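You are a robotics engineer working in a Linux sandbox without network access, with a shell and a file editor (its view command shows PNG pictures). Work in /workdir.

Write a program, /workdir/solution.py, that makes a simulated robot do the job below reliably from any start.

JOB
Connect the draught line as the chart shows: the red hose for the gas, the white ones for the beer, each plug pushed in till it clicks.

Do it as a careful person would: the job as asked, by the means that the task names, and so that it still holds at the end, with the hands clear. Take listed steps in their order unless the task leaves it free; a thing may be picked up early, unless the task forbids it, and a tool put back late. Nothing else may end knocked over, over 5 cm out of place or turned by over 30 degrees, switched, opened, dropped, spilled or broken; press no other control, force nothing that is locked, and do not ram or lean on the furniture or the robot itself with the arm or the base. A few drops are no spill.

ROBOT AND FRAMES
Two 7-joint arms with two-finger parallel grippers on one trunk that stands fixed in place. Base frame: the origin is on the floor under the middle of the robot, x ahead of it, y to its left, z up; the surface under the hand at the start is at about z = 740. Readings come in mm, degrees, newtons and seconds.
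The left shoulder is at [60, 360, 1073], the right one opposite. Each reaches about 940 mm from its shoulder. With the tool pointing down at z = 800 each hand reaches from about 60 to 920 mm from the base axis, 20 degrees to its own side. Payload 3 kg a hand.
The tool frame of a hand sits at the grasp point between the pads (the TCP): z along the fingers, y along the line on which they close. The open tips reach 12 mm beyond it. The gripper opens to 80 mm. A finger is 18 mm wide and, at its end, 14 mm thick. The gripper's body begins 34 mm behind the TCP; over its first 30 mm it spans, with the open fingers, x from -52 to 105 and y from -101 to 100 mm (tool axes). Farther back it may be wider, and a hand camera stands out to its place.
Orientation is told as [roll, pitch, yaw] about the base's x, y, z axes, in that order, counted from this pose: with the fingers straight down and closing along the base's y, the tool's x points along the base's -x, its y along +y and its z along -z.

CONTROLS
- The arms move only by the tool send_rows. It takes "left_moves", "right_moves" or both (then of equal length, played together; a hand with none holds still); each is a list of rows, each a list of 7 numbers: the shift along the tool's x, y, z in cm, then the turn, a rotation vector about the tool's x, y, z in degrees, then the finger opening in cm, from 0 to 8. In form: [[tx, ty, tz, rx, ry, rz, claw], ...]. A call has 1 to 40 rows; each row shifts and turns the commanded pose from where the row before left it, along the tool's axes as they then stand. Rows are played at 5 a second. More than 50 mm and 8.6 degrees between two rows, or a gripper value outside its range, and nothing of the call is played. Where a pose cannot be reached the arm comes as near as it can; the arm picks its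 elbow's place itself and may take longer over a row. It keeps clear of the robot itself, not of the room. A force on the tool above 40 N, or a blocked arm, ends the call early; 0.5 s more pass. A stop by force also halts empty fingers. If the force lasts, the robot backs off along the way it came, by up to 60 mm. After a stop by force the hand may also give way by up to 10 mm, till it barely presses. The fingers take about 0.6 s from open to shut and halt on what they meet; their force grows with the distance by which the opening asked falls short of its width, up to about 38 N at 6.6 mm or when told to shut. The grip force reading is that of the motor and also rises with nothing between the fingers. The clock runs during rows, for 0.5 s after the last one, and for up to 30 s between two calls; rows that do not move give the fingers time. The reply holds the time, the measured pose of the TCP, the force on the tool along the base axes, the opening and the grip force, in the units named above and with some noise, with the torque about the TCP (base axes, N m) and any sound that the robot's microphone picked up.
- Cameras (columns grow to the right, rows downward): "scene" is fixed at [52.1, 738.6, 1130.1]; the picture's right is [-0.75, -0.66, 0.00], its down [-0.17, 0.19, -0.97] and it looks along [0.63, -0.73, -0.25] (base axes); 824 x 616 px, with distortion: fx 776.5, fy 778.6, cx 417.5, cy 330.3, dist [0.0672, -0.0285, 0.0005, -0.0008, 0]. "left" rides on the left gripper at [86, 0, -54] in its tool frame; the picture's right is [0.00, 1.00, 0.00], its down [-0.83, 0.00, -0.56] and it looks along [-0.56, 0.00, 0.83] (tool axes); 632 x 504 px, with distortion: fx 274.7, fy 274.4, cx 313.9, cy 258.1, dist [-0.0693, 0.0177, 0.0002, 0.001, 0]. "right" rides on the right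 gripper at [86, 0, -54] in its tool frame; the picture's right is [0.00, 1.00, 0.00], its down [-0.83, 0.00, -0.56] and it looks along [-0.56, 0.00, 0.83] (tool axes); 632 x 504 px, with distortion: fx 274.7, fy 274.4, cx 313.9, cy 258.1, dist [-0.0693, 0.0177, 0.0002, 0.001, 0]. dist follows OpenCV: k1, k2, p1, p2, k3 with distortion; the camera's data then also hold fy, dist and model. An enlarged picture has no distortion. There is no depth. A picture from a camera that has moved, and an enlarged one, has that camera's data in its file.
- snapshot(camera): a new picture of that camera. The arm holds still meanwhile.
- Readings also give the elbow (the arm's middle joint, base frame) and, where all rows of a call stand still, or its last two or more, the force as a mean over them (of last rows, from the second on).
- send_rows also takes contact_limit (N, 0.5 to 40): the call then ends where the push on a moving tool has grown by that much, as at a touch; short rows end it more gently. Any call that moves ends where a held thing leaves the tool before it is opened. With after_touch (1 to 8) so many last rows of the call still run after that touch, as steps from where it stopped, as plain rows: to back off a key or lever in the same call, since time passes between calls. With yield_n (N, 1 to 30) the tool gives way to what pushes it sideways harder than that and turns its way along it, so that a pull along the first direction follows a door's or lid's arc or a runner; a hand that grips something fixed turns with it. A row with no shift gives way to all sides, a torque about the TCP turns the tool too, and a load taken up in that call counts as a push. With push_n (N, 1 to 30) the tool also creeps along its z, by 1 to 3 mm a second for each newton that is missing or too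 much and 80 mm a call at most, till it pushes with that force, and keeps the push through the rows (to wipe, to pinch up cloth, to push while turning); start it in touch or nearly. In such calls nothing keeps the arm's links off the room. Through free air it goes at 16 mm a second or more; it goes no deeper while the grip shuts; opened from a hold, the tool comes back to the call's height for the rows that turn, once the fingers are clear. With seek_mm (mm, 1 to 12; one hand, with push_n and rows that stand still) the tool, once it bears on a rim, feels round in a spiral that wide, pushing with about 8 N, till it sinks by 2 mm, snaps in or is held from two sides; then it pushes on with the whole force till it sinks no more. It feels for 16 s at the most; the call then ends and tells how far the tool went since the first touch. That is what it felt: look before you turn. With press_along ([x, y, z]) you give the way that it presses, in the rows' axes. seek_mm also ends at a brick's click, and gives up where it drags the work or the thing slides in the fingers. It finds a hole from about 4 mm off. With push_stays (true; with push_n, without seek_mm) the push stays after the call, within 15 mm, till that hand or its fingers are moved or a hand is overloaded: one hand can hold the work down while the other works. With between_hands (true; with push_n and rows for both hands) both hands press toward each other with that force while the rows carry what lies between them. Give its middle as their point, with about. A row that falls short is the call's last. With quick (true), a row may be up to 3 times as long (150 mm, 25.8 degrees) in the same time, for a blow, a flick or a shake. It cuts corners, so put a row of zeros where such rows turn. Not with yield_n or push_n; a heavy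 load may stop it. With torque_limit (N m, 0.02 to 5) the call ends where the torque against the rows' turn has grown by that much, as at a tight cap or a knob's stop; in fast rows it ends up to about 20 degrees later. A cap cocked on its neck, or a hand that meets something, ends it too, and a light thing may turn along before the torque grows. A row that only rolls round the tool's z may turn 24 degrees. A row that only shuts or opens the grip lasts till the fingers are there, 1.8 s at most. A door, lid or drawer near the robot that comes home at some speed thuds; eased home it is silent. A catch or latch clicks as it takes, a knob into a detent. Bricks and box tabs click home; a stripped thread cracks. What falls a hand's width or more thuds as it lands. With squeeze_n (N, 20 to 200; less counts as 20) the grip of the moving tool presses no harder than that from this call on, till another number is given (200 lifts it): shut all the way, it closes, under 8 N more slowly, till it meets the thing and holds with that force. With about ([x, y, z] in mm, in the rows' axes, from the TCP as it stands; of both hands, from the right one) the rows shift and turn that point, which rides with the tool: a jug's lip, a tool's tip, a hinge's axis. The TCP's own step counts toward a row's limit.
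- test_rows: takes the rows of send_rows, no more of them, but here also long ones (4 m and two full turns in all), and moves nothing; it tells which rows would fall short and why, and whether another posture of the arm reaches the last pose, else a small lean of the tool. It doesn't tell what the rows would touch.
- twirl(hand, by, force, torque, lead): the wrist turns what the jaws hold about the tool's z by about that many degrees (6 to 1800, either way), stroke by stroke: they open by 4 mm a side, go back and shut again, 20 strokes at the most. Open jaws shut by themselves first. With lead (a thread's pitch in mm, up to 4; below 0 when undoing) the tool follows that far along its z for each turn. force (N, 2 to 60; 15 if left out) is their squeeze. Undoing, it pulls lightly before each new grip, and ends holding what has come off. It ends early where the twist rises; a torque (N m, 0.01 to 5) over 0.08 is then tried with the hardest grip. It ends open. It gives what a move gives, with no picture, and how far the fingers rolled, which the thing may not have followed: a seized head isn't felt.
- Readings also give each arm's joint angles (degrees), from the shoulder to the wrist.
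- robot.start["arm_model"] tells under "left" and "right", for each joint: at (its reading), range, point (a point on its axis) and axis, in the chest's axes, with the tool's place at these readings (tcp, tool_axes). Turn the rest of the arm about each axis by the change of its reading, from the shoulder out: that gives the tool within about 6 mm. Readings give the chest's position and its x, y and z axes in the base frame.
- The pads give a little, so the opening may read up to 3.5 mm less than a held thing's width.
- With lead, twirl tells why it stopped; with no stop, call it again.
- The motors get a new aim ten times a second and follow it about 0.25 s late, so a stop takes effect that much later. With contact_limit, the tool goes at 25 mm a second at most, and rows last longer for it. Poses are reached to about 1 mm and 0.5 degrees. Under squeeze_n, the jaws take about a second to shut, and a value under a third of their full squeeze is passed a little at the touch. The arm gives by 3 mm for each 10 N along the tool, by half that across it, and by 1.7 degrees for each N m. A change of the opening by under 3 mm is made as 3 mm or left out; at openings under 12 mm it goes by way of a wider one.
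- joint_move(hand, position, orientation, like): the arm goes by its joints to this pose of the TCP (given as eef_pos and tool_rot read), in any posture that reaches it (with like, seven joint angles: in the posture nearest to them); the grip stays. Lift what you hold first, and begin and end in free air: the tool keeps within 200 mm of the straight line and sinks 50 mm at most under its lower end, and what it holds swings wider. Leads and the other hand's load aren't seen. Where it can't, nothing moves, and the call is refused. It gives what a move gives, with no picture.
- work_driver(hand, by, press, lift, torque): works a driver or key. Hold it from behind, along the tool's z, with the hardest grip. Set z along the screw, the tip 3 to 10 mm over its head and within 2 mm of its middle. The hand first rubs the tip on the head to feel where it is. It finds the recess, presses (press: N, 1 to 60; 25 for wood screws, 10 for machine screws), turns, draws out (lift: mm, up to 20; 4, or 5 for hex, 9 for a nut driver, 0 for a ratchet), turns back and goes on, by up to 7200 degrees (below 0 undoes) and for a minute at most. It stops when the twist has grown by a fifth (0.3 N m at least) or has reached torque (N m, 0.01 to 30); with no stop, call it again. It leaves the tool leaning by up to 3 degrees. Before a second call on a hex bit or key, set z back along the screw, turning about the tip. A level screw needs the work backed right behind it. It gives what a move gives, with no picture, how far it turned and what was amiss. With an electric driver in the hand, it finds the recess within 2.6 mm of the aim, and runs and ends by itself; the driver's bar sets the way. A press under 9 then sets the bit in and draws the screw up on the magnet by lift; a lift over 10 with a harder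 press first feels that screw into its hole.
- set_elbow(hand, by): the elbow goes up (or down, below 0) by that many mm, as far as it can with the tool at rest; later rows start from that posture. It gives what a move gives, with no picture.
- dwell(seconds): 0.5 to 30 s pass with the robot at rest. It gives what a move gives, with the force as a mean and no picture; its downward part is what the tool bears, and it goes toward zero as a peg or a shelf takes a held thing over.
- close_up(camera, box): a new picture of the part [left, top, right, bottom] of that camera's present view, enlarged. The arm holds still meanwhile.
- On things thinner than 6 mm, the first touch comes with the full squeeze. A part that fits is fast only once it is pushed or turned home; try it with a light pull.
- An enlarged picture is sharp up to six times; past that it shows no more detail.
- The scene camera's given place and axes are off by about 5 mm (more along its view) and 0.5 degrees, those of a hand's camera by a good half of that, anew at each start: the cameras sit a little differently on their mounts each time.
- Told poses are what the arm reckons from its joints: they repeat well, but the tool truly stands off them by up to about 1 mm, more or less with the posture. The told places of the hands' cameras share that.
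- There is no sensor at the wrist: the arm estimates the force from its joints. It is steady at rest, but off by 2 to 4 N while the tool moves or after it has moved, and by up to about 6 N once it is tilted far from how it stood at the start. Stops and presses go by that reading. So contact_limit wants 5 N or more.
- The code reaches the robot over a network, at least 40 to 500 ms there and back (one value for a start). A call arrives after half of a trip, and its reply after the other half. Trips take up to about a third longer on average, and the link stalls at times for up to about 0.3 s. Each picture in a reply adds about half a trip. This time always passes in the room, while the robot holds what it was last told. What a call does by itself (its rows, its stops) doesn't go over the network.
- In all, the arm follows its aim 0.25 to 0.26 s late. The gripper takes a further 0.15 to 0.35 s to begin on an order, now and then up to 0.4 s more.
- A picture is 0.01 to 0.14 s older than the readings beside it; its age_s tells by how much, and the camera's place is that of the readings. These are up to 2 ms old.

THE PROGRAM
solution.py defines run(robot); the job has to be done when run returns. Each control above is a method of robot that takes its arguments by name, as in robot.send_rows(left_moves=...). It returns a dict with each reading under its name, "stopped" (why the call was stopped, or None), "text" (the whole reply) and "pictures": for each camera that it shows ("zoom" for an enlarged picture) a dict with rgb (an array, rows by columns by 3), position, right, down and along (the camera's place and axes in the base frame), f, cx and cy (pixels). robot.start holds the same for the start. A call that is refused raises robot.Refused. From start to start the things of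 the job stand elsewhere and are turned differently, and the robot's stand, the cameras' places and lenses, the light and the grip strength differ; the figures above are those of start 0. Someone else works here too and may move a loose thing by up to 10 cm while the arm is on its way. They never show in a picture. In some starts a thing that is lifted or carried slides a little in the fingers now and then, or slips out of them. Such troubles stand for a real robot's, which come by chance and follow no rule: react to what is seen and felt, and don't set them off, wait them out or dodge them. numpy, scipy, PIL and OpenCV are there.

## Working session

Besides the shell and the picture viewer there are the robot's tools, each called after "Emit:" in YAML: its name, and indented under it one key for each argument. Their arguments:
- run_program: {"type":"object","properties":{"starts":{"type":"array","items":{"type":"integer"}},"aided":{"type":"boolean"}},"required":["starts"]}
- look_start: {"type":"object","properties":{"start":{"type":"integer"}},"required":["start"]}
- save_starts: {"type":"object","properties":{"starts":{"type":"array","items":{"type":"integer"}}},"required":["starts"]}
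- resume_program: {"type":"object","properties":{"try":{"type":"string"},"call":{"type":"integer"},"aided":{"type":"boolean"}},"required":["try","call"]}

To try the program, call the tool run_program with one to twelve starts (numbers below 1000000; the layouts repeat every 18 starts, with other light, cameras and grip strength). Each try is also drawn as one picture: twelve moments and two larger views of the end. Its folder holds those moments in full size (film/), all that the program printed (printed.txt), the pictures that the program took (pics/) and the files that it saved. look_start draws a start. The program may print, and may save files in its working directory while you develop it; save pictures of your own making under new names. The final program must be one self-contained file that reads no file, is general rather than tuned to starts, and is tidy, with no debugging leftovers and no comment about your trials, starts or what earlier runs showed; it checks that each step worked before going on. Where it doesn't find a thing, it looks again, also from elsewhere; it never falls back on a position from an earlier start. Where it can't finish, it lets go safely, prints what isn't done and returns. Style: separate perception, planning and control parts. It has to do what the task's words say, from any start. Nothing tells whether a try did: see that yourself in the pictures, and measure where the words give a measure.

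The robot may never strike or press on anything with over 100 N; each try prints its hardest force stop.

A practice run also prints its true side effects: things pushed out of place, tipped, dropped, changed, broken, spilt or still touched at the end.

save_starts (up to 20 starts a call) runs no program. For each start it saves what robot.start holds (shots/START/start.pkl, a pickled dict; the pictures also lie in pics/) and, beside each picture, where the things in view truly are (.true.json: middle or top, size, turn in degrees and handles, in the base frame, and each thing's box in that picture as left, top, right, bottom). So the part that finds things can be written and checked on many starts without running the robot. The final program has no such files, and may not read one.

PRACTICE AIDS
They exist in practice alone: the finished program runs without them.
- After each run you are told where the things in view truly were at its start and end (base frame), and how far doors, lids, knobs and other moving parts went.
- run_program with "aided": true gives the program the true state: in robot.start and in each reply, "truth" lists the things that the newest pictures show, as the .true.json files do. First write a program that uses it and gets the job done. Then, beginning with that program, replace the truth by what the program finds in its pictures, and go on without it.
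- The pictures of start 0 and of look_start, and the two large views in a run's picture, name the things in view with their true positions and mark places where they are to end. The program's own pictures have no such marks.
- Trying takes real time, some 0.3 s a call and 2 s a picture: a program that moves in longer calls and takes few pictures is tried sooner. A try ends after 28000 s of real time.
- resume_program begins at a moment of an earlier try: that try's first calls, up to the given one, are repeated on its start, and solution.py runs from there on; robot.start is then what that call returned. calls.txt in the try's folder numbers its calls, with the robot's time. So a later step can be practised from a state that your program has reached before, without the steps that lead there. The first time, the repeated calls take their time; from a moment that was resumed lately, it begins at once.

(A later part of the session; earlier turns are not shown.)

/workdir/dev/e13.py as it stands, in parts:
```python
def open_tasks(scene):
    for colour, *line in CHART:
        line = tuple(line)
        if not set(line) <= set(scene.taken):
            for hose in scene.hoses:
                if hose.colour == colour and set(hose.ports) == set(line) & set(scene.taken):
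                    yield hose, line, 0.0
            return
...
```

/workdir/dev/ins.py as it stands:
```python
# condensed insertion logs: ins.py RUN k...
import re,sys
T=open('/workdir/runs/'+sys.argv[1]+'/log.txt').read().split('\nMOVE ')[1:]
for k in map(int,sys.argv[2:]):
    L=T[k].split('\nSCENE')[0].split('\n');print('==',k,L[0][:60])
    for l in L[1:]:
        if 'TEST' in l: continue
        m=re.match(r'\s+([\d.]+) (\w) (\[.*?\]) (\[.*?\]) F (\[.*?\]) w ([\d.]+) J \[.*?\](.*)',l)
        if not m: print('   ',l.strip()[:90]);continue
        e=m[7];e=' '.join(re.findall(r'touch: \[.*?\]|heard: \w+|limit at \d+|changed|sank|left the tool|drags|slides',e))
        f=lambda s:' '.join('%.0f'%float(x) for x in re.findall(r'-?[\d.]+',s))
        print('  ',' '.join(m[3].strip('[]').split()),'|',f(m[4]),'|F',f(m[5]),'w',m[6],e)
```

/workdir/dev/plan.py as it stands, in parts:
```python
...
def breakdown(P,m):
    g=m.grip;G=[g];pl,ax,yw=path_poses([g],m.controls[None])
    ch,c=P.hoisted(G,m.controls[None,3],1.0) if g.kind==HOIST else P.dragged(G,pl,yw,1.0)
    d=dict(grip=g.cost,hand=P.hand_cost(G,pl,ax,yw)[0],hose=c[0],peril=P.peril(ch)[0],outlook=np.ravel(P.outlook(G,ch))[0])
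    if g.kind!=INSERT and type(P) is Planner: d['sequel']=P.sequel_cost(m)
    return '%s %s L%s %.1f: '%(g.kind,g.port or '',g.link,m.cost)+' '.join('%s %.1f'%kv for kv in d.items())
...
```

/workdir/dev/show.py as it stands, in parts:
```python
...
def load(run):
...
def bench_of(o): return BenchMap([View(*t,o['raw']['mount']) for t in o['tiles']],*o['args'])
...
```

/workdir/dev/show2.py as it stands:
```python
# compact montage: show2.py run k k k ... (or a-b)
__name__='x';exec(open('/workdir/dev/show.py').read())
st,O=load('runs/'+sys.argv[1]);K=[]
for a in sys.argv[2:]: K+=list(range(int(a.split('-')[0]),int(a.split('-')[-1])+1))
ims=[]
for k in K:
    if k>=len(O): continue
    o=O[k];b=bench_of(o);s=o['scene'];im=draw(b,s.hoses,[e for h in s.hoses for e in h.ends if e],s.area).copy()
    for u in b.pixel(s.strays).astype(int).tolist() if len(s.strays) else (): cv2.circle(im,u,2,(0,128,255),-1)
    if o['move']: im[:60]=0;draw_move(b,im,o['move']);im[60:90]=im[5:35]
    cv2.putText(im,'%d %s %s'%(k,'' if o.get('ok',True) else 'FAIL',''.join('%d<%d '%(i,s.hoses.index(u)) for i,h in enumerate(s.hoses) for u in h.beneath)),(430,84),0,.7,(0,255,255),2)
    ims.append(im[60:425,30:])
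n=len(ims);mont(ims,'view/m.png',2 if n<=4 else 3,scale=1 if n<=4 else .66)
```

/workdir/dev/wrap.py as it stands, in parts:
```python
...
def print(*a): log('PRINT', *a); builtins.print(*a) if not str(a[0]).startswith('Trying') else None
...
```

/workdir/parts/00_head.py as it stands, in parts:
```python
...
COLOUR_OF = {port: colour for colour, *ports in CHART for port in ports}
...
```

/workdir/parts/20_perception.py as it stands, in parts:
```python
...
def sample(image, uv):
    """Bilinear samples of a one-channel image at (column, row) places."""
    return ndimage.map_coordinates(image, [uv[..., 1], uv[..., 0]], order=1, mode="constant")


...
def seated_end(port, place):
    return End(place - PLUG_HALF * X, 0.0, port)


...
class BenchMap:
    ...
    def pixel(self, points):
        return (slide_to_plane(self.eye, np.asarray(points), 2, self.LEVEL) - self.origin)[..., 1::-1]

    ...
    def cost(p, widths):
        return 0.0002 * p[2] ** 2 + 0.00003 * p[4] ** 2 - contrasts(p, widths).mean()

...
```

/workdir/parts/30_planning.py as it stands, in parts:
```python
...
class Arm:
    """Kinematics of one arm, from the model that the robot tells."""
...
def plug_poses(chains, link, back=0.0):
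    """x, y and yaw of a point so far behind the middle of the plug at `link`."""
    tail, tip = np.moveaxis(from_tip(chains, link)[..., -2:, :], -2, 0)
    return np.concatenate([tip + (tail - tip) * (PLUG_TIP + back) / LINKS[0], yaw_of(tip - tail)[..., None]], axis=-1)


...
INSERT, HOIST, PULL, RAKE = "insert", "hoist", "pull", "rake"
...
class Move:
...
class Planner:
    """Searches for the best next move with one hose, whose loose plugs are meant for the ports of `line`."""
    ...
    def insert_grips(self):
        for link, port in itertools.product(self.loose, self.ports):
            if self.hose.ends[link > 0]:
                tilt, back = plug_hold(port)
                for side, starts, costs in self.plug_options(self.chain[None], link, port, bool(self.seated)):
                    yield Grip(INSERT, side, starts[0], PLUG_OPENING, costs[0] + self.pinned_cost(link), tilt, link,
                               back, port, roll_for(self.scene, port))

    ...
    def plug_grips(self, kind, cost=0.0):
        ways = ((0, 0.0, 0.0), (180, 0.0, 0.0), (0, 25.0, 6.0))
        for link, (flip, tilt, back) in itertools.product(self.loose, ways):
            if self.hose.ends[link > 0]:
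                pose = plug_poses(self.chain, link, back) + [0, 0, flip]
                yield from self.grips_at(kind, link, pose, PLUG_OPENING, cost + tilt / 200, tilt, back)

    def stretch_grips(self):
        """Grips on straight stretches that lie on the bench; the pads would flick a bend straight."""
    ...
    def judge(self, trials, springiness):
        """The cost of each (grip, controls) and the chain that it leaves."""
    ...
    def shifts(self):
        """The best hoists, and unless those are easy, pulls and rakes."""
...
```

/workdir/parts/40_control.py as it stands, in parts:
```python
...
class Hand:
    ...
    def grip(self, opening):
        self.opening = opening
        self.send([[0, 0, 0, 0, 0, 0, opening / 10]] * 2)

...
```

Emit:
run_program:
  starts: [900000,900001,900002,900004,900006,900011,900014,900016]
  aided: true

```text
start 900000: the program ran to its end; ended at 820 s after 355 calls; force stops 0; side effects: none; picture: runs/030_start900000/film.png
truly, at the start (base frame, mm): red hose middle [642.0, 176.0, 744.0]; hose plug middle [573.0, 66.0, 748.0], turned -22.0 degrees; hose plug middle [622.0, 40.0, 748.0], turned -19.0 degrees; white hose middle [482.0, 223.0, 744.0]; hose plug middle [448.0, 93.0, 748.0], turned 1.0 degrees; hose plug middle [504.0, 90.0, 748.0], turned 1.0 degrees; white hose middle [599.0, -208.0, 744.0]; hose plug middle [579.0, -75.0, 748.0], turned 0.0 degrees; hose plug middle [635.0, -79.0, 748.0], turned 0.0 degrees; white hose middle [491.0, -154.0, 744.0]; hose plug middle [476.0, -20.0, 748.0], turned -2.0 degrees; hose plug middle [532.0, -26.0, 748.0], turned -2.0 degrees; notched divider middle [515.0, 395.0, 780.0], turned 0.0 degrees; stubby bottle middle [647.0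, 407.0, 824.0], turned -15.0 degrees; stubby bottle middle [733.0, 407.0, 824.0], turned -65.0 degrees; stubby bottle middle [647.0, 493.0, 824.0], turned -40.0 degrees
truly, at the end (base frame, mm): red hose middle [552.0, 239.0, 769.0]; hose plug middle [679.0, 199.0, 792.0], turned -58.0 degrees; hose plug middle [679.0, 300.0, 792.0], turned -90.0 degrees; white hose middle [563.0, -148.0, 772.0]; hose plug middle [679.0, -270.0, 792.0], turned -82.0 degrees; hose plug middle [679.0, -27.0, 792.0], turned 128.0 degrees; white hose middle [571.0, 14.0, 768.0]; hose plug middle [679.0, 151.0, 792.0], turned -83.0 degrees; hose plug middle [679.0, -126.0, 792.0], turned -31.0 degrees; white hose middle [560.0, -68.0, 768.0]; hose plug middle [679.0, 37.0, 792.0], turned 50.0 degrees; hose plug middle [679.0, -174.0, 792.0], turned -28.0 degrees; notched divider middle [515.0, 395.0, 780.0], turned 0.0 degrees; locking peg middle [517.0, 496.0, 749.0], turned -90.0 degrees; locking peg middle [565.0, 512.0, 749.0], turned -90.0 degrees; stubby bottle middle [647.0, 493.0, 824.0], turned -40.0 degrees
All four lines are connected.
hIIhIIpIpIphIrI cpu 76

start 900001: the program ran to its end; ended at 778 s after 308 calls; force stops 4, the hardest at 43 N; side effects: none; picture: runs/030_start900001/film.png
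truly, at the start (base frame, mm): red hose middle [579.0, 228.0, 744.0]; hose plug middle [540.0, 99.0, 748.0], turned -2.0 degrees; hose plug middle [596.0, 94.0, 748.0], turned -1.0 degrees; white hose middle [449.0, 239.0, 744.0]; hose plug middle [424.0, 115.0, 748.0], turned -8.0 degrees; hose plug middle [480.0, 107.0, 748.0], turned -6.0 degrees; white hose middle [588.0, -121.0, 744.0]; hose plug middle [514.0, -18.0, 748.0], turned 40.0 degrees; hose plug middle [560.0, 14.0, 748.0], turned 43.0 degrees; white hose middle [382.0, -263.0, 744.0]; hose plug middle [429.0, -137.0, 748.0], turned -30.0 degrees; hose plug middle [476.0, -167.0, 748.0], turned -29.0 degrees; stubby bottle middle [597.0, 357.0, 824.0], turned -15.0 degrees; notched divider middle [465.0, 345.0, 780.0], turned 0.0 degrees; stubby bottle middle [683.0, 357.0, 824.0], turned -65.0 degrees; stubby bottle middle [597.0, 443.0, 824.0], turned -40.0 degrees
truly, at the end (base frame, mm): red hose middle [501.0, 202.0, 770.0]; hose plug middle [629.0, 149.0, 792.0], turned -92.0 degrees; hose plug middle [629.0, 250.0, 792.0], turned -91.0 degrees; white hose middle [513.0, -204.0, 772.0]; hose plug middle [629.0, -320.0, 792.0], turned -57.0 degrees; hose plug middle [629.0, -77.0, 792.0], turned -43.0 degrees; white hose middle [522.0, -31.0, 768.0]; hose plug middle [629.0, 101.0, 792.0], turned 68.0 degrees; hose plug middle [629.0, -176.0, 792.0], turned 78.0 degrees; white hose middle [510.0, -118.0, 769.0]; hose plug middle [629.0, -13.0, 792.0], turned -89.0 degrees; hose plug middle [629.0, -224.0, 792.0], turned -128.0 degrees; thumb nut middle [412.0, 485.0, 747.0], turned -90.0 degrees; thumb nut middle [412.0, 430.0, 747.0], turned -90.0 degrees; notched divider middle [465.0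, 345.0, 780.0], turned 0.0 degrees; locking peg middle [467.0, 446.0, 749.0], turned -90.0 degrees
All four lines are connected.
rhIIhIIIIIpI cpu 59

start 900002: the program ran to its end; ended at 1222 s after 451 calls; force stops 0; side effects: none; picture: runs/030_start900002/film.png
truly, at the start (base frame, mm): red hose middle [576.0, 358.0, 744.0]; hose plug middle [570.0, 230.0, 748.0], turned 23.0 degrees; hose plug middle [622.0, 250.0, 748.0], turned 20.0 degrees; white hose middle [442.0, 266.0, 744.0]; hose plug middle [447.0, 132.0, 748.0], turned 18.0 degrees; hose plug middle [501.0, 145.0, 748.0], turned 18.0 degrees; white hose middle [513.0, -42.0, 744.0]; hose plug middle [562.0, 84.0, 748.0], turned -28.0 degrees; hose plug middle [610.0, 51.0, 748.0], turned -28.0 degrees; white hose middle [471.0, -85.0, 746.0]; hose plug middle [439.0, 44.0, 748.0], turned 1.0 degrees; hose plug middle [500.0, 47.0, 749.0], turned -23.0 degrees; notched divider middle [515.0, 445.0, 780.0], turned 0.0 degrees; stubby bottle middle [647.0, 457.0, 824.0], turned -15.0 degrees; stubby bottle middle [733.0, 457.0, 824.0], turned -65.0 degrees; stubby bottle middle [647.0, 543.0, 824.0], turned -40.0 degrees
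truly, at the end (base frame, mm): red hose middle [561.0, 320.0, 774.0]; hose plug middle [679.0, 249.0, 792.0], turned -90.0 degrees; hose plug middle [679.0, 350.0, 792.0], turned -90.0 degrees; white hose middle [564.0, -98.0, 770.0]; hose plug middle [679.0, -220.0, 792.0], turned -87.0 degrees; hose plug middle [679.0, 23.0, 792.0], turned -152.0 degrees; white hose middle [571.0, 63.0, 768.0]; hose plug middle [679.0, 201.0, 792.0], turned 26.0 degrees; hose plug middle [679.0, -76.0, 792.0], turned 22.0 degrees; white hose middle [560.0, -25.0, 773.0]; hose plug middle [679.0, -124.0, 792.0], turned -91.0 degrees; hose plug middle [679.0, 87.0, 792.0], turned -89.0 degrees; notched divider middle [515.0, 445.0, 780.0], turned 0.0 degrees; thumb nut middle [462.0, 530.0, 747.0], turned -90.0 degrees; thumb nut middle [462.0, 585.0, 747.0], turned -90.0 degrees; locking peg middle [517.0, 546.0, 749.0], turned -90.0 degrees
All four lines are connected.
hIIhhhhh!hh!IhpIIppIII cpu 159

start 900004: the program ran to its end; ended at 951 s after 417 calls; force stops 2, the hardest at 41 N; side effects: none; picture: runs/030_start900004/film.png
truly, at the start (base frame, mm): red hose middle [580.0, 205.0, 744.0]; hose plug middle [598.0, 72.0, 748.0], turned 23.0 degrees; hose plug middle [651.0, 91.0, 748.0], turned 23.0 degrees; white hose middle [484.0, 150.0, 744.0]; hose plug middle [457.0, 18.0, 748.0], turned 4.0 degrees; hose plug middle [513.0, 18.0, 748.0], turned 4.0 degrees; white hose middle [655.0, -266.0, 744.0]; hose plug middle [603.0, -156.0, 748.0], turned 36.0 degrees; hose plug middle [652.0, -128.0, 748.0], turned 38.0 degrees; white hose middle [506.0, -193.0, 744.0]; hose plug middle [447.0, -72.0, 748.0], turned 18.0 degrees;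 hose plug middle [501.0, -59.0, 748.0], turned 18.0 degrees; notched divider middle [515.0, 345.0, 780.0], turned 0.0 degrees; stubby bottle middle [647.0, 357.0, 824.0], turned -15.0 degrees; thumb nut middle [462.0, 430.0, 747.0], turned -90.0 degrees; locking peg middle [517.0, 446.0, 749.0], turned -90.0 degrees
truly, at the end (base frame, mm): red hose middle [551.0, 200.0, 770.0]; hose plug middle [680.0, 149.0, 792.0], turned -91.0 degrees; hose plug middle [679.0, 250.0, 792.0], turned -89.0 degrees; white hose middle [564.0, -198.0, 769.0]; hose plug middle [679.0, -320.0, 792.0], turned -108.0 degrees; hose plug middle [679.0, -77.0, 792.0], turned -167.0 degrees; white hose middle [570.0, -28.0, 778.0]; hose plug middle [679.0, 101.0, 792.0], turned 90.0 degrees; hose plug middle [679.0, -176.0, 792.0], turned 86.0 degrees; white hose middle [579.0, -136.0, 783.0]; hose plug middle [678.0, -13.0, 792.0], turned -92.0 degrees; hose plug middle [679.0, -224.0, 792.0], turned -7.0 degrees; notched divider middle [515.0, 345.0, 780.0], turned 0.0 degrees; locking peg middle [517.0, 446.0, 749.0], turned -90.0 degrees; locking peg middle [565.0, 462.0, 749.0], turned -90.0 degrees; stubby bottle middle [647.0, 443.0, 824.0], turned -40.0 degrees
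All four lines are connected.
rhIIrhIrpIhIpIppIpI cpu 97

start 900006: the program ran to its end; ended at 1456 s after 587 calls; force stops 0; side effects: none; picture: runs/030_start900006/film.png
truly, at the start (base frame, mm): red hose middle [481.0, 192.0, 744.0]; hose plug middle [532.0, 68.0, 748.0], turned 38.0 degrees; hose plug middle [578.0, 100.0, 748.0], turned 39.0 degrees; white hose middle [477.0, 340.0, 745.0]; hose plug middle [469.0, 219.0, 748.0], turned -92.0 degrees; hose plug middle [534.0, 215.0, 748.0], turned -6.0 degrees; white hose middle [604.0, -114.0, 744.0]; hose plug middle [550.0, -4.0, 748.0], turned 35.0 degrees; hose plug middle [599.0, 24.0, 748.0], turned 37.0 degrees; white hose middle [439.0, -168.0, 744.0]; hose plug middle [383.0, -45.0, 748.0], turned 16.0 degrees; hose plug middle [438.0, -34.0, 748.0], turned 16.0 degrees; stubby bottle middle [597.0, 457.0, 824.0], turned -15.0 degrees; notched divider middle [465.0, 445.0, 780.0], turned 0.0 degrees; stubby bottle middle [683.0, 457.0, 824.0], turned -65.0 degrees; stubby bottle middle [597.0, 543.0, 824.0], turned -40.0 degrees
truly, at the end (base frame, mm): red hose middle [501.0, 301.0, 770.0]; hose plug middle [629.0, 249.0, 792.0], turned -90.0 degrees; hose plug middle [629.0, 350.0, 792.0], turned -90.0 degrees; white hose middle [515.0, -86.0, 776.0]; hose plug middle [629.0, 23.0, 792.0], turned -89.0 degrees; hose plug middle [629.0, -220.0, 792.0], turned -34.0 degrees; white hose middle [522.0, 71.0, 769.0]; hose plug middle [629.0, 201.0, 792.0], turned 57.0 degrees; hose plug middle [629.0, -76.0, 792.0], turned 88.0 degrees; white hose middle [510.0, -18.0, 768.0]; hose plug middle [629.0, 87.0, 792.0], turned 2.0 degrees; hose plug middle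 [629.0, -124.0, 792.0], turned 88.0 degrees; notched divider middle [465.0, 445.0, 780.0], turned 0.0 degrees; thumb nut middle [412.0, 530.0, 747.0], turned -90.0 degrees; thumb nut middle [412.0, 585.0, 747.0], turned -90.0 degrees; locking peg middle [467.0, 546.0, 749.0], turned -90.0 degrees
All four lines are connected.
phhhIIrhIIhhpIppIIppppppppppI cpu 146

start 900011: the program ran to its end; ended at 1031 s after 450 calls; force stops 0; side effects: none; picture: runs/030_start900011/film.png
truly, at the start (base frame, mm): red hose middle [664.0, 126.0, 751.0]; hose plug middle [654.0, -8.0, 748.0], turned 14.0 degrees; hose plug middle [709.0, 0.0, 748.0], turned 21.0 degrees; white hose middle [680.0, 252.0, 744.0]; hose plug middle [575.0, 169.0, 748.0], turned -36.0 degrees; hose plug middle [617.0, 133.0, 748.0], turned -28.0 degrees; white hose middle [684.0, -228.0, 744.0]; hose plug middle [660.0, -99.0, 748.0], turned 3.0 degrees; hose plug middle [707.0, -94.0, 748.0], turned 6.0 degrees; white hose middle [583.0, -285.0, 745.0]; hose plug middle [549.0, -166.0, 751.0], turned -62.0 degrees; hose plug middle [581.0, -153.0, 748.0], turned 168.0 degrees; notched divider middle [615.0, 345.0, 780.0], turned 0.0 degrees; stubby bottle middle [751.0, 366.0, 824.0], turned -17.0 degrees; thumb nut middle [562.0, 430.0, 747.0], turned -90.0 degrees; locking peg middle [617.0, 446.0, 749.0], turned -90.0 degrees
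truly, at the end (base frame, mm): red hose middle [651.0, 200.0, 774.0]; hose plug middle [779.0, 149.0, 792.0], turned -91.0 degrees; hose plug middle [779.0, 250.0, 792.0], turned -89.0 degrees; white hose middle [660.0, -117.0, 768.0]; hose plug middle [779.0, -224.0, 792.0], turned -94.0 degrees; hose plug middle [779.0, -13.0, 792.0], turned 114.0 degrees; white hose middle [670.0, -37.0, 773.0]; hose plug middle [779.0, 101.0, 792.0], turned -28.0 degrees; hose plug middle [779.0, -176.0, 792.0], turned -76.0 degrees; white hose middle [664.0, -197.0, 774.0]; hose plug middle [779.0, -77.0, 792.0], turned 110.0 degrees; hose plug middle [779.0, -320.0, 792.0], turned -145.0 degrees; thumb nut middle [562.0, 485.0, 747.0], turned -90.0 degrees; thumb nut middle [562.0, 430.0, 747.0], turned -90.0 degrees
All four lines are connected.
phIIhIIpppppIIppphIpI cpu 115

start 900014: the program ran to its end; ended at 1155 s after 485 calls; force stops 0; side effects: none; picture: runs/030_start900014/film.png
truly, at the start (base frame, mm): red hose middle [696.0, 418.0, 744.0]; hose plug middle [688.0, 302.0, 748.0], turned 15.0 degrees; hose plug middle [743.0, 306.0, 748.0], turned 5.0 degrees; white hose middle [638.0, 315.0, 748.0]; hose plug middle [563.0, 206.0, 748.0], turned -24.0 degrees; hose plug middle [613.0, 181.0, 748.0], turned -7.0 degrees; white hose middle [706.0, 23.0, 748.0]; hose plug middle [660.0, 148.0, 748.0], turned 27.0 degrees; hose plug middle [715.0, 156.0, 748.0], turned 127.0 degrees; white hose middle [643.0, -144.0, 744.0]; hose plug middle [636.0, -10.0, 748.0], turned -5.0 degrees; hose plug middle [691.0, -19.0, 748.0], turned 12.0 degrees; notched divider middle [615.0, 495.0, 780.0], turned 0.0 degrees; stubby bottle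 middle [747.0, 507.0, 824.0], turned -15.0 degrees
truly, at the end (base frame, mm): red hose middle [664.0, 341.0, 769.0]; hose plug middle [779.0, 299.0, 792.0], turned -126.0 degrees; hose plug middle [779.0, 400.0, 792.0], turned -90.0 degrees; white hose middle [663.0, -46.0, 775.0]; hose plug middle [779.0, 73.0, 792.0], turned -78.0 degrees; hose plug middle [779.0, -170.0, 792.0], turned 171.0 degrees; white hose middle [667.0, 114.0, 776.0]; hose plug middle [779.0, 251.0, 792.0], turned -76.0 degrees; hose plug middle [778.0, -25.0, 792.0], turned -66.0 degrees; white hose middle [660.0, 33.0, 768.0]; hose plug middle [779.0, 137.0, 792.0], turned -64.0 degrees; hose plug middle [779.0, -74.0, 792.0], turned -46.0 degrees; notched divider middle [615.0, 495.0, 780.0], turned 0.0 degrees; thumb nut middle [562.0, 580.0, 747.0], turned -90.0 degrees
All four lines are connected.
hrhIIphIIhIpIhhphI!I!hpII cpu 118

start 900016: the program ran to its end; ended at 925 s after 375 calls; force stops 1, the hardest at 41 N; side effects: none; picture: runs/030_start900016/film.png
truly, at the start (base frame, mm): red hose middle [754.0, 225.0, 744.0]; hose plug middle [701.0, 113.0, 748.0], turned -24.0 degrees; hose plug middle [750.0, 87.0, 748.0], turned -17.0 degrees; white hose middle [607.0, 156.0, 744.0]; hose plug middle [565.0, 28.0, 748.0], turned -3.0 degrees; hose plug middle [621.0, 22.0, 748.0], turned -2.0 degrees; white hose middle [744.0, -126.0, 744.0]; hose plug middle [690.0, -6.0, 748.0], turned 23.0 degrees; hose plug middle [743.0, 10.0, 748.0], turned 24.0 degrees; white hose middle [565.0, -197.0, 744.0]; hose plug middle [577.0, -64.0, 748.0], turned -13.0 degrees; hose plug middle [631.0, -81.0, 748.0], turned -14.0 degrees; notched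 divider middle [615.0, 395.0, 780.0], turned 0.0 degrees; stubby bottle middle [747.0, 407.0, 824.0], turned -15.0 degrees; thumb nut middle [562.0, 480.0, 747.0], turned -90.0 degrees; locking peg middle [617.0, 496.0, 749.0], turned -90.0 degrees
truly, at the end (base frame, mm): red hose middle [655.0, 228.0, 769.0]; hose plug middle [779.0, 199.0, 792.0], turned -91.0 degrees; hose plug middle [779.0, 300.0, 792.0], turned -89.0 degrees; white hose middle [664.0, -147.0, 769.0]; hose plug middle [779.0, -270.0, 792.0], turned -9.0 degrees; hose plug middle [779.0, -27.0, 792.0], turned -118.0 degrees; white hose middle [670.0, 16.0, 773.0]; hose plug middle [779.0, 151.0, 792.0], turned 74.0 degrees; hose plug middle [779.0, -126.0, 792.0], turned 60.0 degrees; white hose middle [696.0, -61.0, 856.0]; hose plug middle [778.0, 37.0, 791.0], turned -84.0 degrees; hose plug middle [779.0, -174.0, 791.0], turned -78.0 degrees; thumb nut middle [562.0, 480.0, 747.0], turned -90.0 degrees; thumb nut middle [562.0, 535.0, 747.0], turned -90.0 degrees; notched divider middle [615.0, 395.0, 780.0], turned 0.0 degrees
All four lines are connected.
rh!h!phIIrhIIIIpII cpu 79
```

```bash
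cd /workdir; export OMP_NUM_THREADS=1; python3 dev/show2.py 030_start900006 17-28
```

```text
(no output)
```

View /workdir/view/m.png

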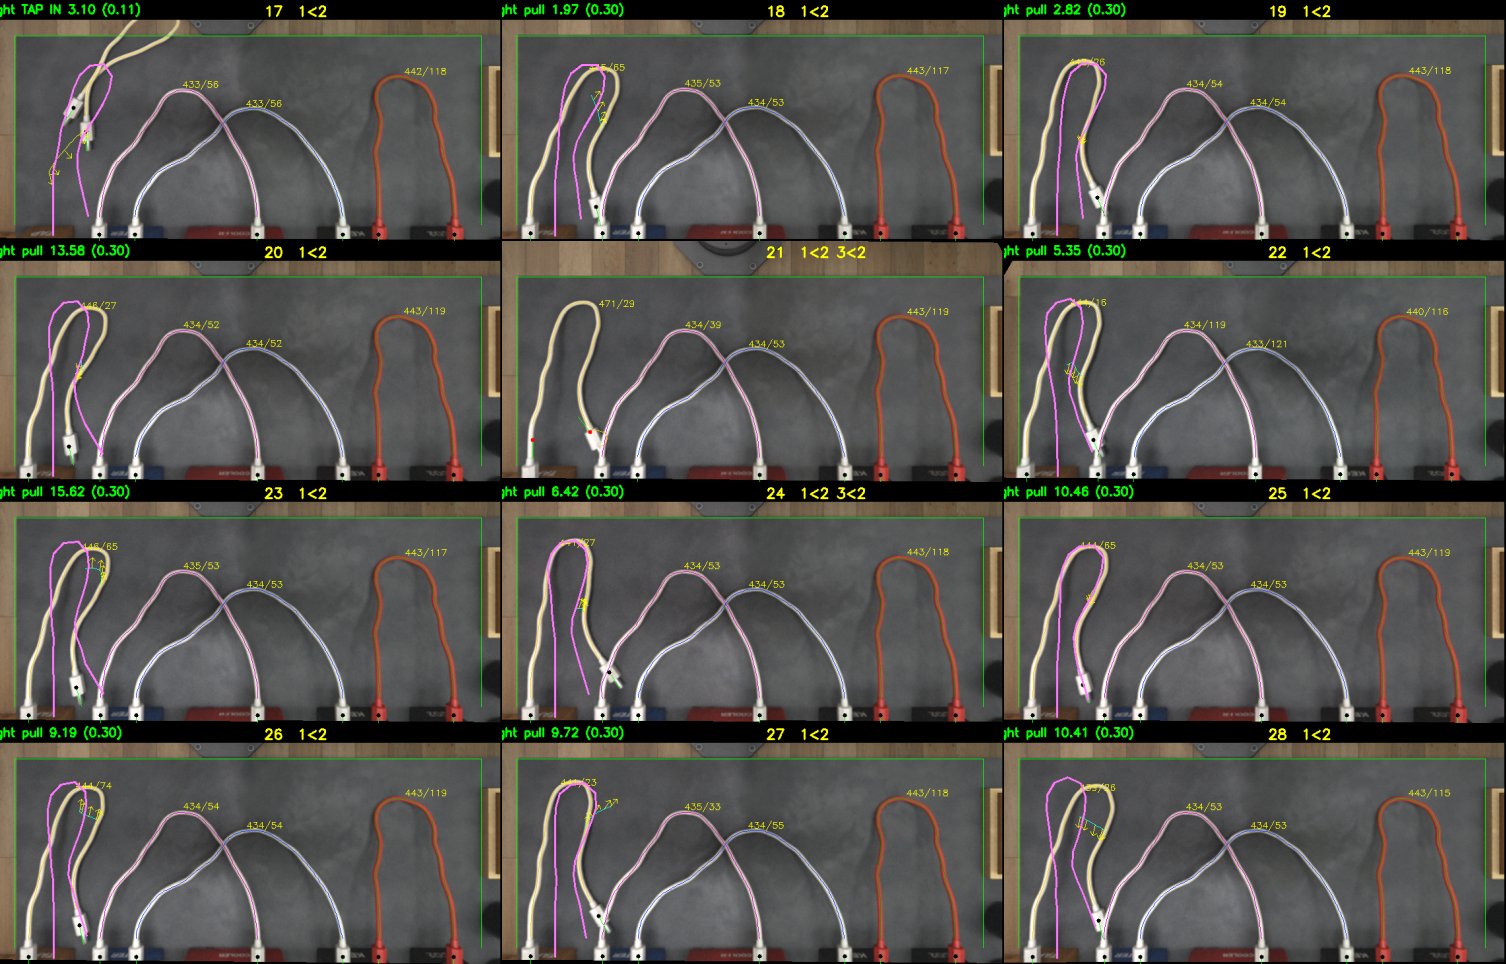

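```bash
cd /workdir; export OMP_NUM_THREADS=1; python3 dev/show2.py 030_start900006 6-17
```

```text
(no output)
```

View /workdir/view/m.png

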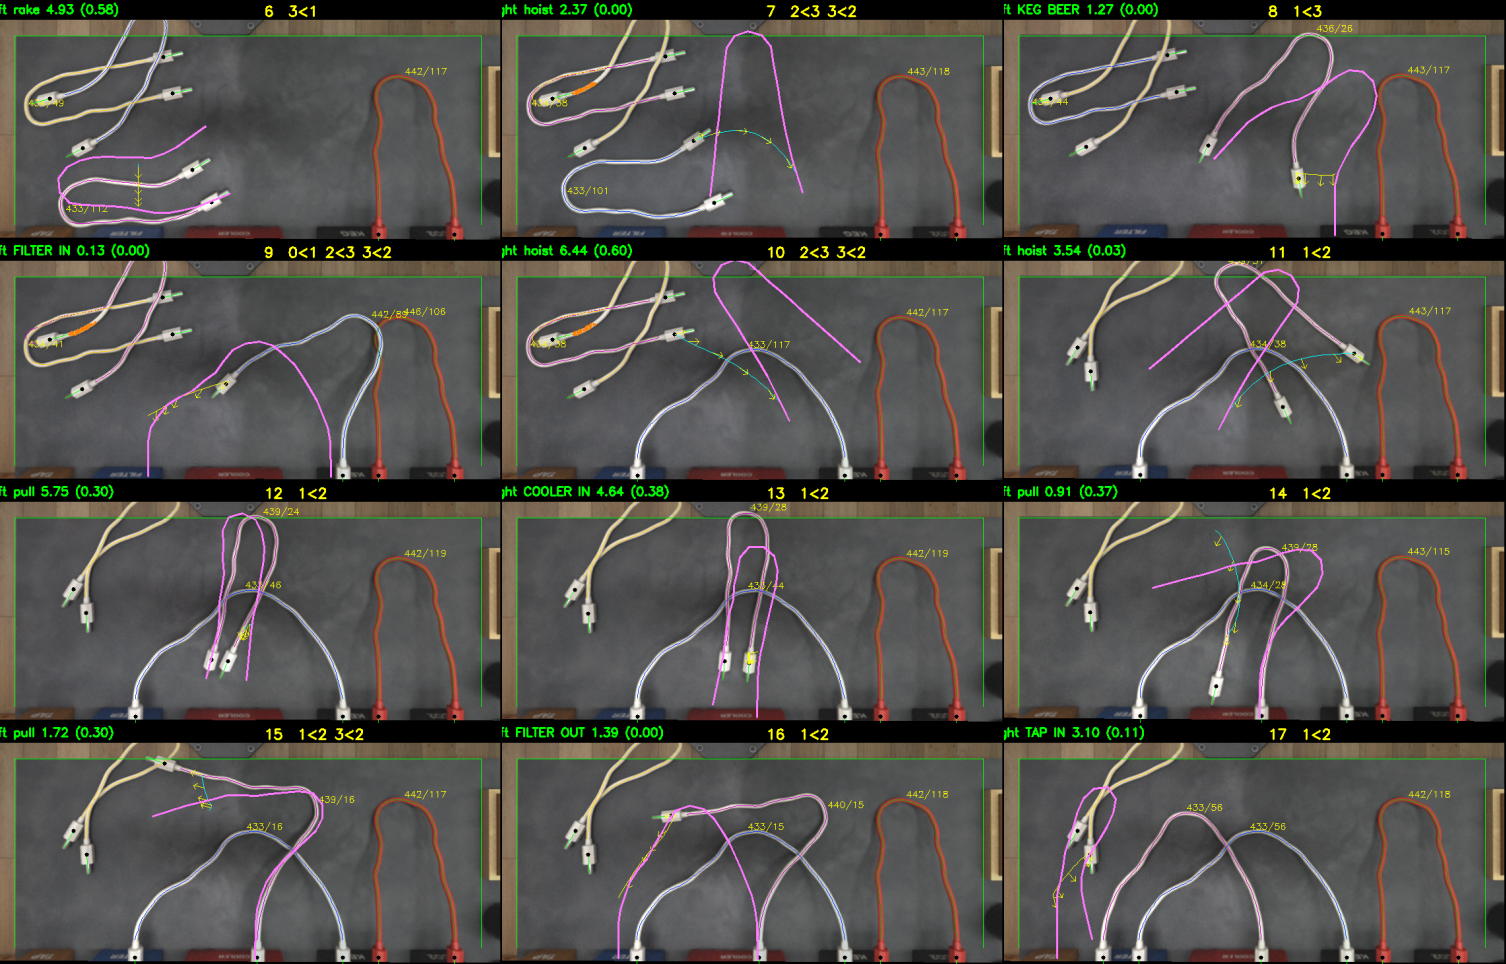

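```bash
cd /workdir; export OMP_NUM_THREADS=1; cat > /tmp/z.py <<'E'
exec(open('/workdir/dev/plan.py').read())
run='030_start900006';st,O=load('runs/'+run);arms={s:Arm(st,s) for s in('left','right')}
for k in (18,20,25):
    sc=O[k]['scene'];h,line,_=next(open_tasks(sc));P=Planner(sc,h,line,arms,[],np.random.default_rng(0))
    print(k,'face',sc.face_x,'plug',[e.centre for e in h.ends],[round(g.cost,1) for g in P.insert_grips()])
    G=sorted(itertools.chain(P.plug_grips(PULL),P.stretch_grips()),key=lambda g:g.cost)
    print([(g.link,g.side[0],int(g.start[2]),round(float(g.cost),1)) for g in G[:14]])
    for m in P.shifts(): print('  ',breakdown(P,m),m.controls[3]-m.grip.start)
    near=[g for g in G if g.cost<1.5];near.sort(key=lambda g:min(abs(g.link-l) for l in P.loose))
    for g in near[:1]:
      for d in ((-40,0,0),(-70,0,0),(-70,20,20),(-100,50,40),(-120,80,60),(-130,110,70)):
        c=np.linspace(g.start,g.start+d,4);cost,ch=P.judge([(g,c)],1.0);m=Move(h,g,c,cost[0],ch[0]);print('     ',d,breakdown(P,m),plug_poses(ch[0],P.loose[0]))
E
python3 /tmp/z.py
```

```text
18 face 639.4006751174066 plug [array([ 626.4, -219.5,  793.1]), array([ 610.9, -156. ,  748.3])] [np.float64(31.2), np.float64(31.0)]
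[(14, 'r', -22, 0.3), (14, 'r', 158, 0.3), (15, 'r', -27, 0.3), (15, 'r', 152, 0.3), (16, 'r', -27, 0.3), (16, 'r', 152, 0.3), (17, 'r', -25, 0.3), (17, 'r', 154, 0.3), (19, 'r', 9, 0.4), (14, 'l', -22, 0.4), (14, 'l', -202, 0.4), (15, 'l', -27, 0.4), (15, 'l', -207, 0.4), (16, 'l', -27, 0.5)]
   pull  L16 1.4: grip 0.3 hand 0.0 hose 0.0 peril 0.0 outlook 0.6 sequel 0.5 [-22.1 -32.2   6.2]
   pull  L19 1.6: grip 0.4 hand 0.0 hose 0.0 peril 0.0 outlook 0.6 sequel 0.5 [-33.7 -24.2   1.5]
   pull  L19 1.6: grip 0.4 hand 0.1 hose 0.0 peril 0.0 outlook 0.5 sequel 0.6 [-58.4 -38.7   5.1]
      (-40, 0, 0) pull  L19 4.5: grip 0.4 hand 0.0 hose 0.0 peril 0.0 outlook 4.2 sequel 7.0 [ 593.  -150.4   23.6]
      (-70, 0, 0) pull  L19 6.3: grip 0.4 hand 0.0 hose 1.3 peril 0.0 outlook 4.6 sequel 7.0 [ 586.  -136.2   31. ]
      (-70, 20, 20) pull  L19 11.9: grip 0.4 hand 0.1 hose 0.3 peril 0.0 outlook 11.2 sequel 7.0 [ 559.6 -105.4   48.4]
      (-100, 50, 40) pull  L19 13.2: grip 0.4 hand 0.1 hose 0.6 peril 0.0 outlook 12.2 sequel 7.0 [504.3 -69.2  73.2]
      (-120, 80, 60) pull  L19 9.7: grip 0.4 hand 0.2 hose 0.5 peril 0.0 outlook 8.7 sequel 7.0 [461.1 -36.2  89. ]
      (-130, 110, 70) pull  L19 46.5: grip 0.4 hand 36.4 hose 1.5 peril 0.0 outlook 8.3 sequel 7.0 [455.4 -16.4  92.2]
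20 face 639.4006751174066 plug [array([ 626.4, -219.5,  793.1]), array([ 608.9, -193.7,  748.3])] [np.float64(38.7), np.float64(38.3)]
[(14, 'r', -29, 0.3), (14, 'r', 150, 0.3), (15, 'r', -30, 0.3), (15, 'r', 149, 0.3), (16, 'r', -37, 0.3), (16, 'r', 142, 0.3), (14, 'l', -29, 0.5), (14, 'l', -209, 0.5), (15, 'l', -30, 0.5), (15, 'l', -210, 0.5), (16, 'l', -37, 0.6), (16, 'l', -217, 0.6), (17, 'r', -32, 4.3), (17, 'r', 147, 4.3)]
   pull  L15 4.5: grip 0.3 hand 0.1 hose 0.0 peril 0.0 outlook 4.1 sequel 7.0 [-50.4  17.   12.2]
   pull  L15 4.5: grip 0.3 hand 0.1 hose 0.0 peril 0.0 outlook 4.1 sequel 7.0 [-66.9 -18.7  25.6]
   pull  L16 4.5: grip 0.3 hand 0.1 hose 0.0 peril 0.0 outlook 4.1 sequel 7.0 [-11.2  -8.8  27.2]
      (-40, 0, 0) pull  L16 8.4: grip 0.3 hand 0.0 hose 0.0 peril 0.0 outlook 6.8 sequel 7.0 [ 602.9 -193.8   16.2]
      (-70, 0, 0) pull  L16 6.9: grip 0.3 hand 0.0 hose 0.1 peril 0.0 outlook 5.6 sequel 7.0 [ 602.  -185.7   20.6]
      (-70, 20, 20) pull  L16 5.4: grip 0.3 hand 0.1 hose 0.3 peril 0.0 outlook 4.8 sequel 7.0 [ 581.7 -128.1   45.6]
      (-100, 50, 40) pull  L16 14.2: grip 0.3 hand 0.1 hose 1.5 peril 0.0 outlook 12.3 sequel 7.0 [519.5 -68.6  77.3]
      (-120, 80, 60) pull  L16 5.1: grip 0.3 hand 0.2 hose 2.4 peril 0.0 outlook 2.2 sequel 2.1 [490.1 -32.3  89.4]
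      (-130, 110, 70) pull  L16 11.2: grip 0.3 hand 0.2 hose 5.5 peril 0.0 outlook 5.2 sequel 7.0 [504.5 -37.1  84.3]
25 face 639.4006751174066 plug [array([ 626.4, -219.5,  793.1]), array([ 605. , -178.8,  748.3])] [np.float64(31.2), np.float64(30.8)]
[(14, 'r', -22, 0.3), (14, 'r', 157, 0.3), (15, 'r', -25, 0.3), (15, 'r', 154, 0.3), (16, 'r', -29, 0.3), (16, 'r', 150, 0.3), (17, 'r', -26, 0.3), (14, 'l', -22, 0.5), (14, 'l', -202, 0.5), (15, 'l', -25, 0.5), (15, 'l', -205, 0.5), (17, 'r', 153, 0.5), (16, 'l', -29, 0.6), (16, 'l', -209, 0.6)]
   pull  L16 3.8: grip 0.3 hand 0.1 hose 0.0 peril 0.0 outlook 2.2 sequel 0.8 [-15.  -45.8  24.4]
   pull  L15 4.1: grip 0.3 hand 0.2 hose 1.6 peril 0.0 outlook 1.1 sequel 0.6 [-99.7 -36.8  39.7]
   pull  L15 4.8: grip 0.3 hand 0.1 hose 0.0 peril 0.0 outlook 4.0 sequel 7.0 [-26.8 -28.3  22.1]
      (-40, 0, 0) pull  L17 5.3: grip 0.3 hand 0.0 hose 0.0 peril 0.0 outlook 3.9 sequel 7.0 [ 595.3 -176.2   24.7]
      (-70, 0, 0) pull  L17 4.9: grip 0.3 hand 0.0 hose 0.0 peril 0.0 outlook 3.9 sequel 7.0 [ 592.4 -165.5   30. ]
      (-70, 20, 20) pull  L17 5.3: grip 0.3 hand 0.1 hose 0.3 peril 0.0 outlook 4.6 sequel 7.0 [ 562.7 -116.    54.4]
      (-100, 50, 40) pull  L17 14.0: grip 0.3 hand 0.1 hose 1.0 peril 0.0 outlook 12.4 sequel 7.0 [498.4 -67.8  83.5]
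      (-120, 80, 60) pull  L17 11.6: grip 0.3 hand 0.2 hose 2.3 peril 0.0 outlook 8.7 sequel 7.0 [473.  -37.6  93.4]
      (-130, 110, 70) pull  L17 14.8: grip 0.3 hand 0.2 hose 5.5 peril 0.0 outlook 8.7 sequel 7.0 [491.9 -41.   86.9]
```

```bash
cd /workdir; export OMP_NUM_THREADS=1; python3 dev/show2.py 029_start82 3-20
```

```text
(no output)
```

View /workdir/view/m.png

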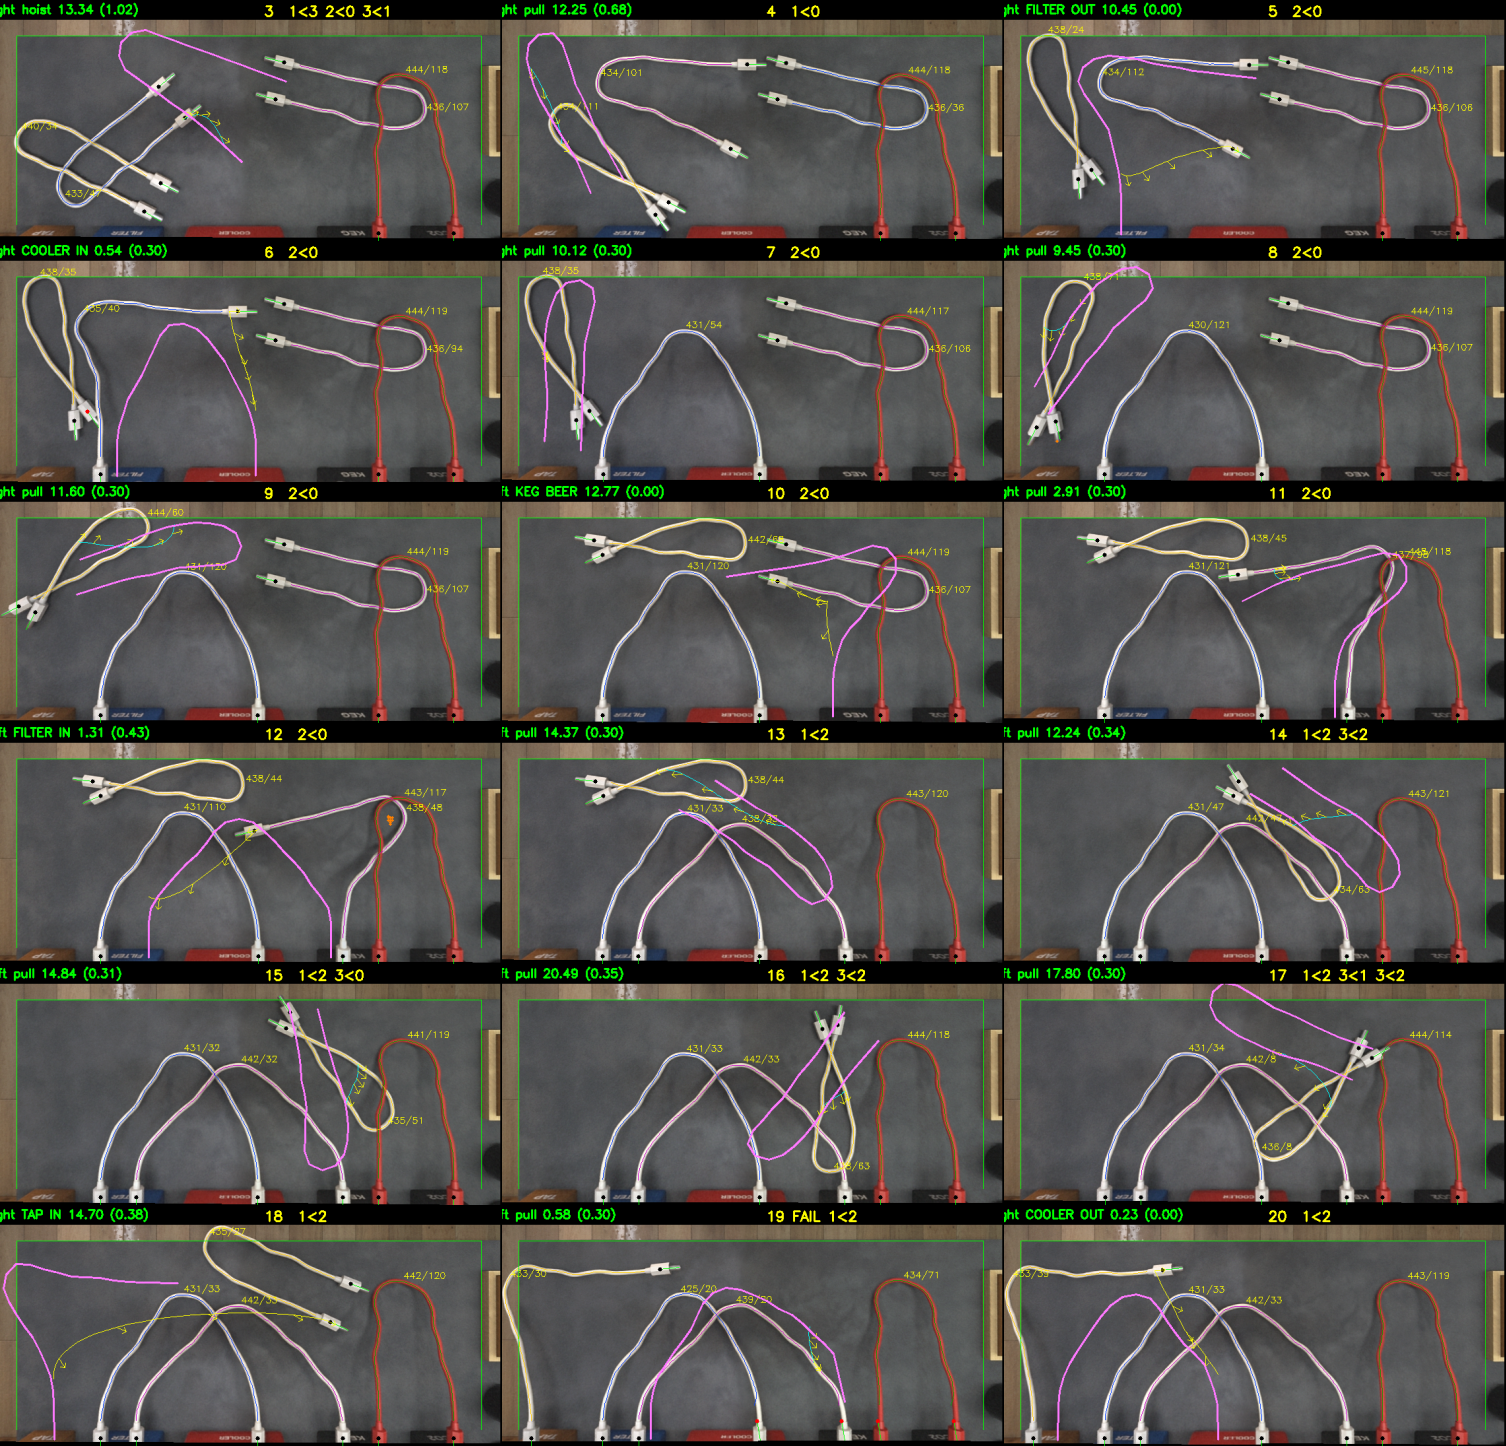

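```bash
cd /workdir; export OMP_NUM_THREADS=1; cat > /tmp/z.py <<'E'
__name__='x';exec(open('/workdir/dev/show.py').read())
st,O=load('runs/029_start82');ims=[]
for k in (18,19,20):
    o=O[k];b=bench_of(o);s=o['scene']
    im=np.clip(b.image[:,:,::-1]*85,0,255).astype(np.uint8)[330:].copy();ims.append(im);ims.append(np.uint8(np.dstack([b.shown['white']*255,b.shown['white']*255,np.maximum(b.shown['white'],b.shown['red'])*255]))[330:])
    print(k,b.eye,[(p,round(float(sample(b.shown[COLOUR_OF[p]],b.pixel(seated_end(p,s.sockets[p]).centre+np.array([[u,v,6.0] for u in (-10,-5,0,5) for v in (-4,0,4)]))).mean()),2)) for p in o['raw']['plugged']],[t[0].get('age_s') for t in o['tiles']],[t[0]['rgb'].shape for t in o['tiles']],[t[1] for t in o['tiles']])
cv2.imwrite('view/m.png',cv2.resize(np.vstack(ims),None,fx=1.7,fy=1.7))
E
python3 /tmp/z.py; python3 dev/ins.py 029_start82 19 | cut -c1-200
```

```text
18 [ 574.8   64.6 1160.1] [('CO2 OUT', 0.75), ('KEG GAS', 0.75), ('FILTER OUT', 0.75), ('COOLER IN', 0.75), ('KEG BEER', 0.75), ('FILTER IN', 0.75)] [0.042, 0.021] [(504, 632, 3), (504, 632, 3)] [array([ 650.7,   64.9, 1093. ]), array([ 650.7,   64.9, 1093. ])]
19 [ 574.2   63.7 1159.4] [('CO2 OUT', 0.5), ('KEG GAS', 0.5), ('FILTER OUT', 0.68), ('COOLER IN', 0.56), ('KEG BEER', 0.5), ('FILTER IN', 0.68), ('TAP IN', 0.68)] [0.017, 0.043] [(504, 632, 3), (504, 632, 3)] [array([ 650.5,   64. , 1092.7]), array([ 650.5,   64. , 1092.7])]
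20 [ 575.3   65.1 1160.3] [('CO2 OUT', 0.8), ('KEG GAS', 0.75), ('FILTER OUT', 0.75), ('COOLER IN', 0.77), ('KEG BEER', 0.75), ('FILTER IN', 0.75), ('TAP IN', 0.75)] [0.037, 0.039] [(504, 632, 3), (504, 632, 3)] [array([ 651.6,   64.9, 1093.6]), array([ 651.6,   64.9, 1093.6])]
== 19 pull white left None link 17 [688.9 171.4  38.3] cost 0.58 0
   689.3 171.6 990.2 | -0 0 38 |F -2 -0 0 w 80.0 
   689.1 171.6 820.2 | -0 0 38 |F -2 0 2 w 19.6 
    STRETCH [688.9 171.4 743. ] (np.float64(0.0), np.float32(0.99555343))
   689.4 171.2 804.1 | -0 0 38 |F -2 1 2 w 19.6 
   689. 171.1 753.8 | -0 0 38 |F -2 0 1 w 19.6 
   688.9 171.2 753.9 | -0 0 38 |F -2 0 0 w 0.0 
   688.9 171.2 754. | -0 0 38 |F -2 0 0 w 19.9 
   688.7 171.4 766.6 | -0 0 38 |F -2 1 0 w 19.9 
   688.9 171.3 766.9 | -0 0 38 |F -2 0 0 w 0.0 
   688.9 171.3 766.9 | -0 0 38 |F -2 0 0 w 19.9 
   688.7 171.4 781.5 | -0 0 38 |F -1 0 0 w 19.9 
   688.7 171.4 781.5 | -0 0 38 |F -1 0 0 w 4.8 
   688.9 171.6 778.5 | -0 0 38 |F -1 0 2 w 4.8 
   682.2 173.8 782.1 | -0 -0 39 |F 4 1 1 w 4.8 changed
   686.3 169.9 777.5 | -0 0 38 |F -1 -0 -0 w 4.8 
   689.6 170.6 759.5 | -0 -0 38 |F 4 1 4 w 4.8 
   690.9 171.6 760.1 | -0 -0 38 |F -2 -1 1 w 19.8 
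   686.5 169.7 824.6 | -0 -0 38 |F -0 0 -1 w 19.8 
   686.8 169.5 988.5 | -0 0 38 |F -2 -1 -0 w 80.0 
    PRINT Trying anew: the hose has caught on something or slipped
   651.6 64.9 1093.6 | -0 8 -0 |F -3 -1 -1 w 80.0 
```

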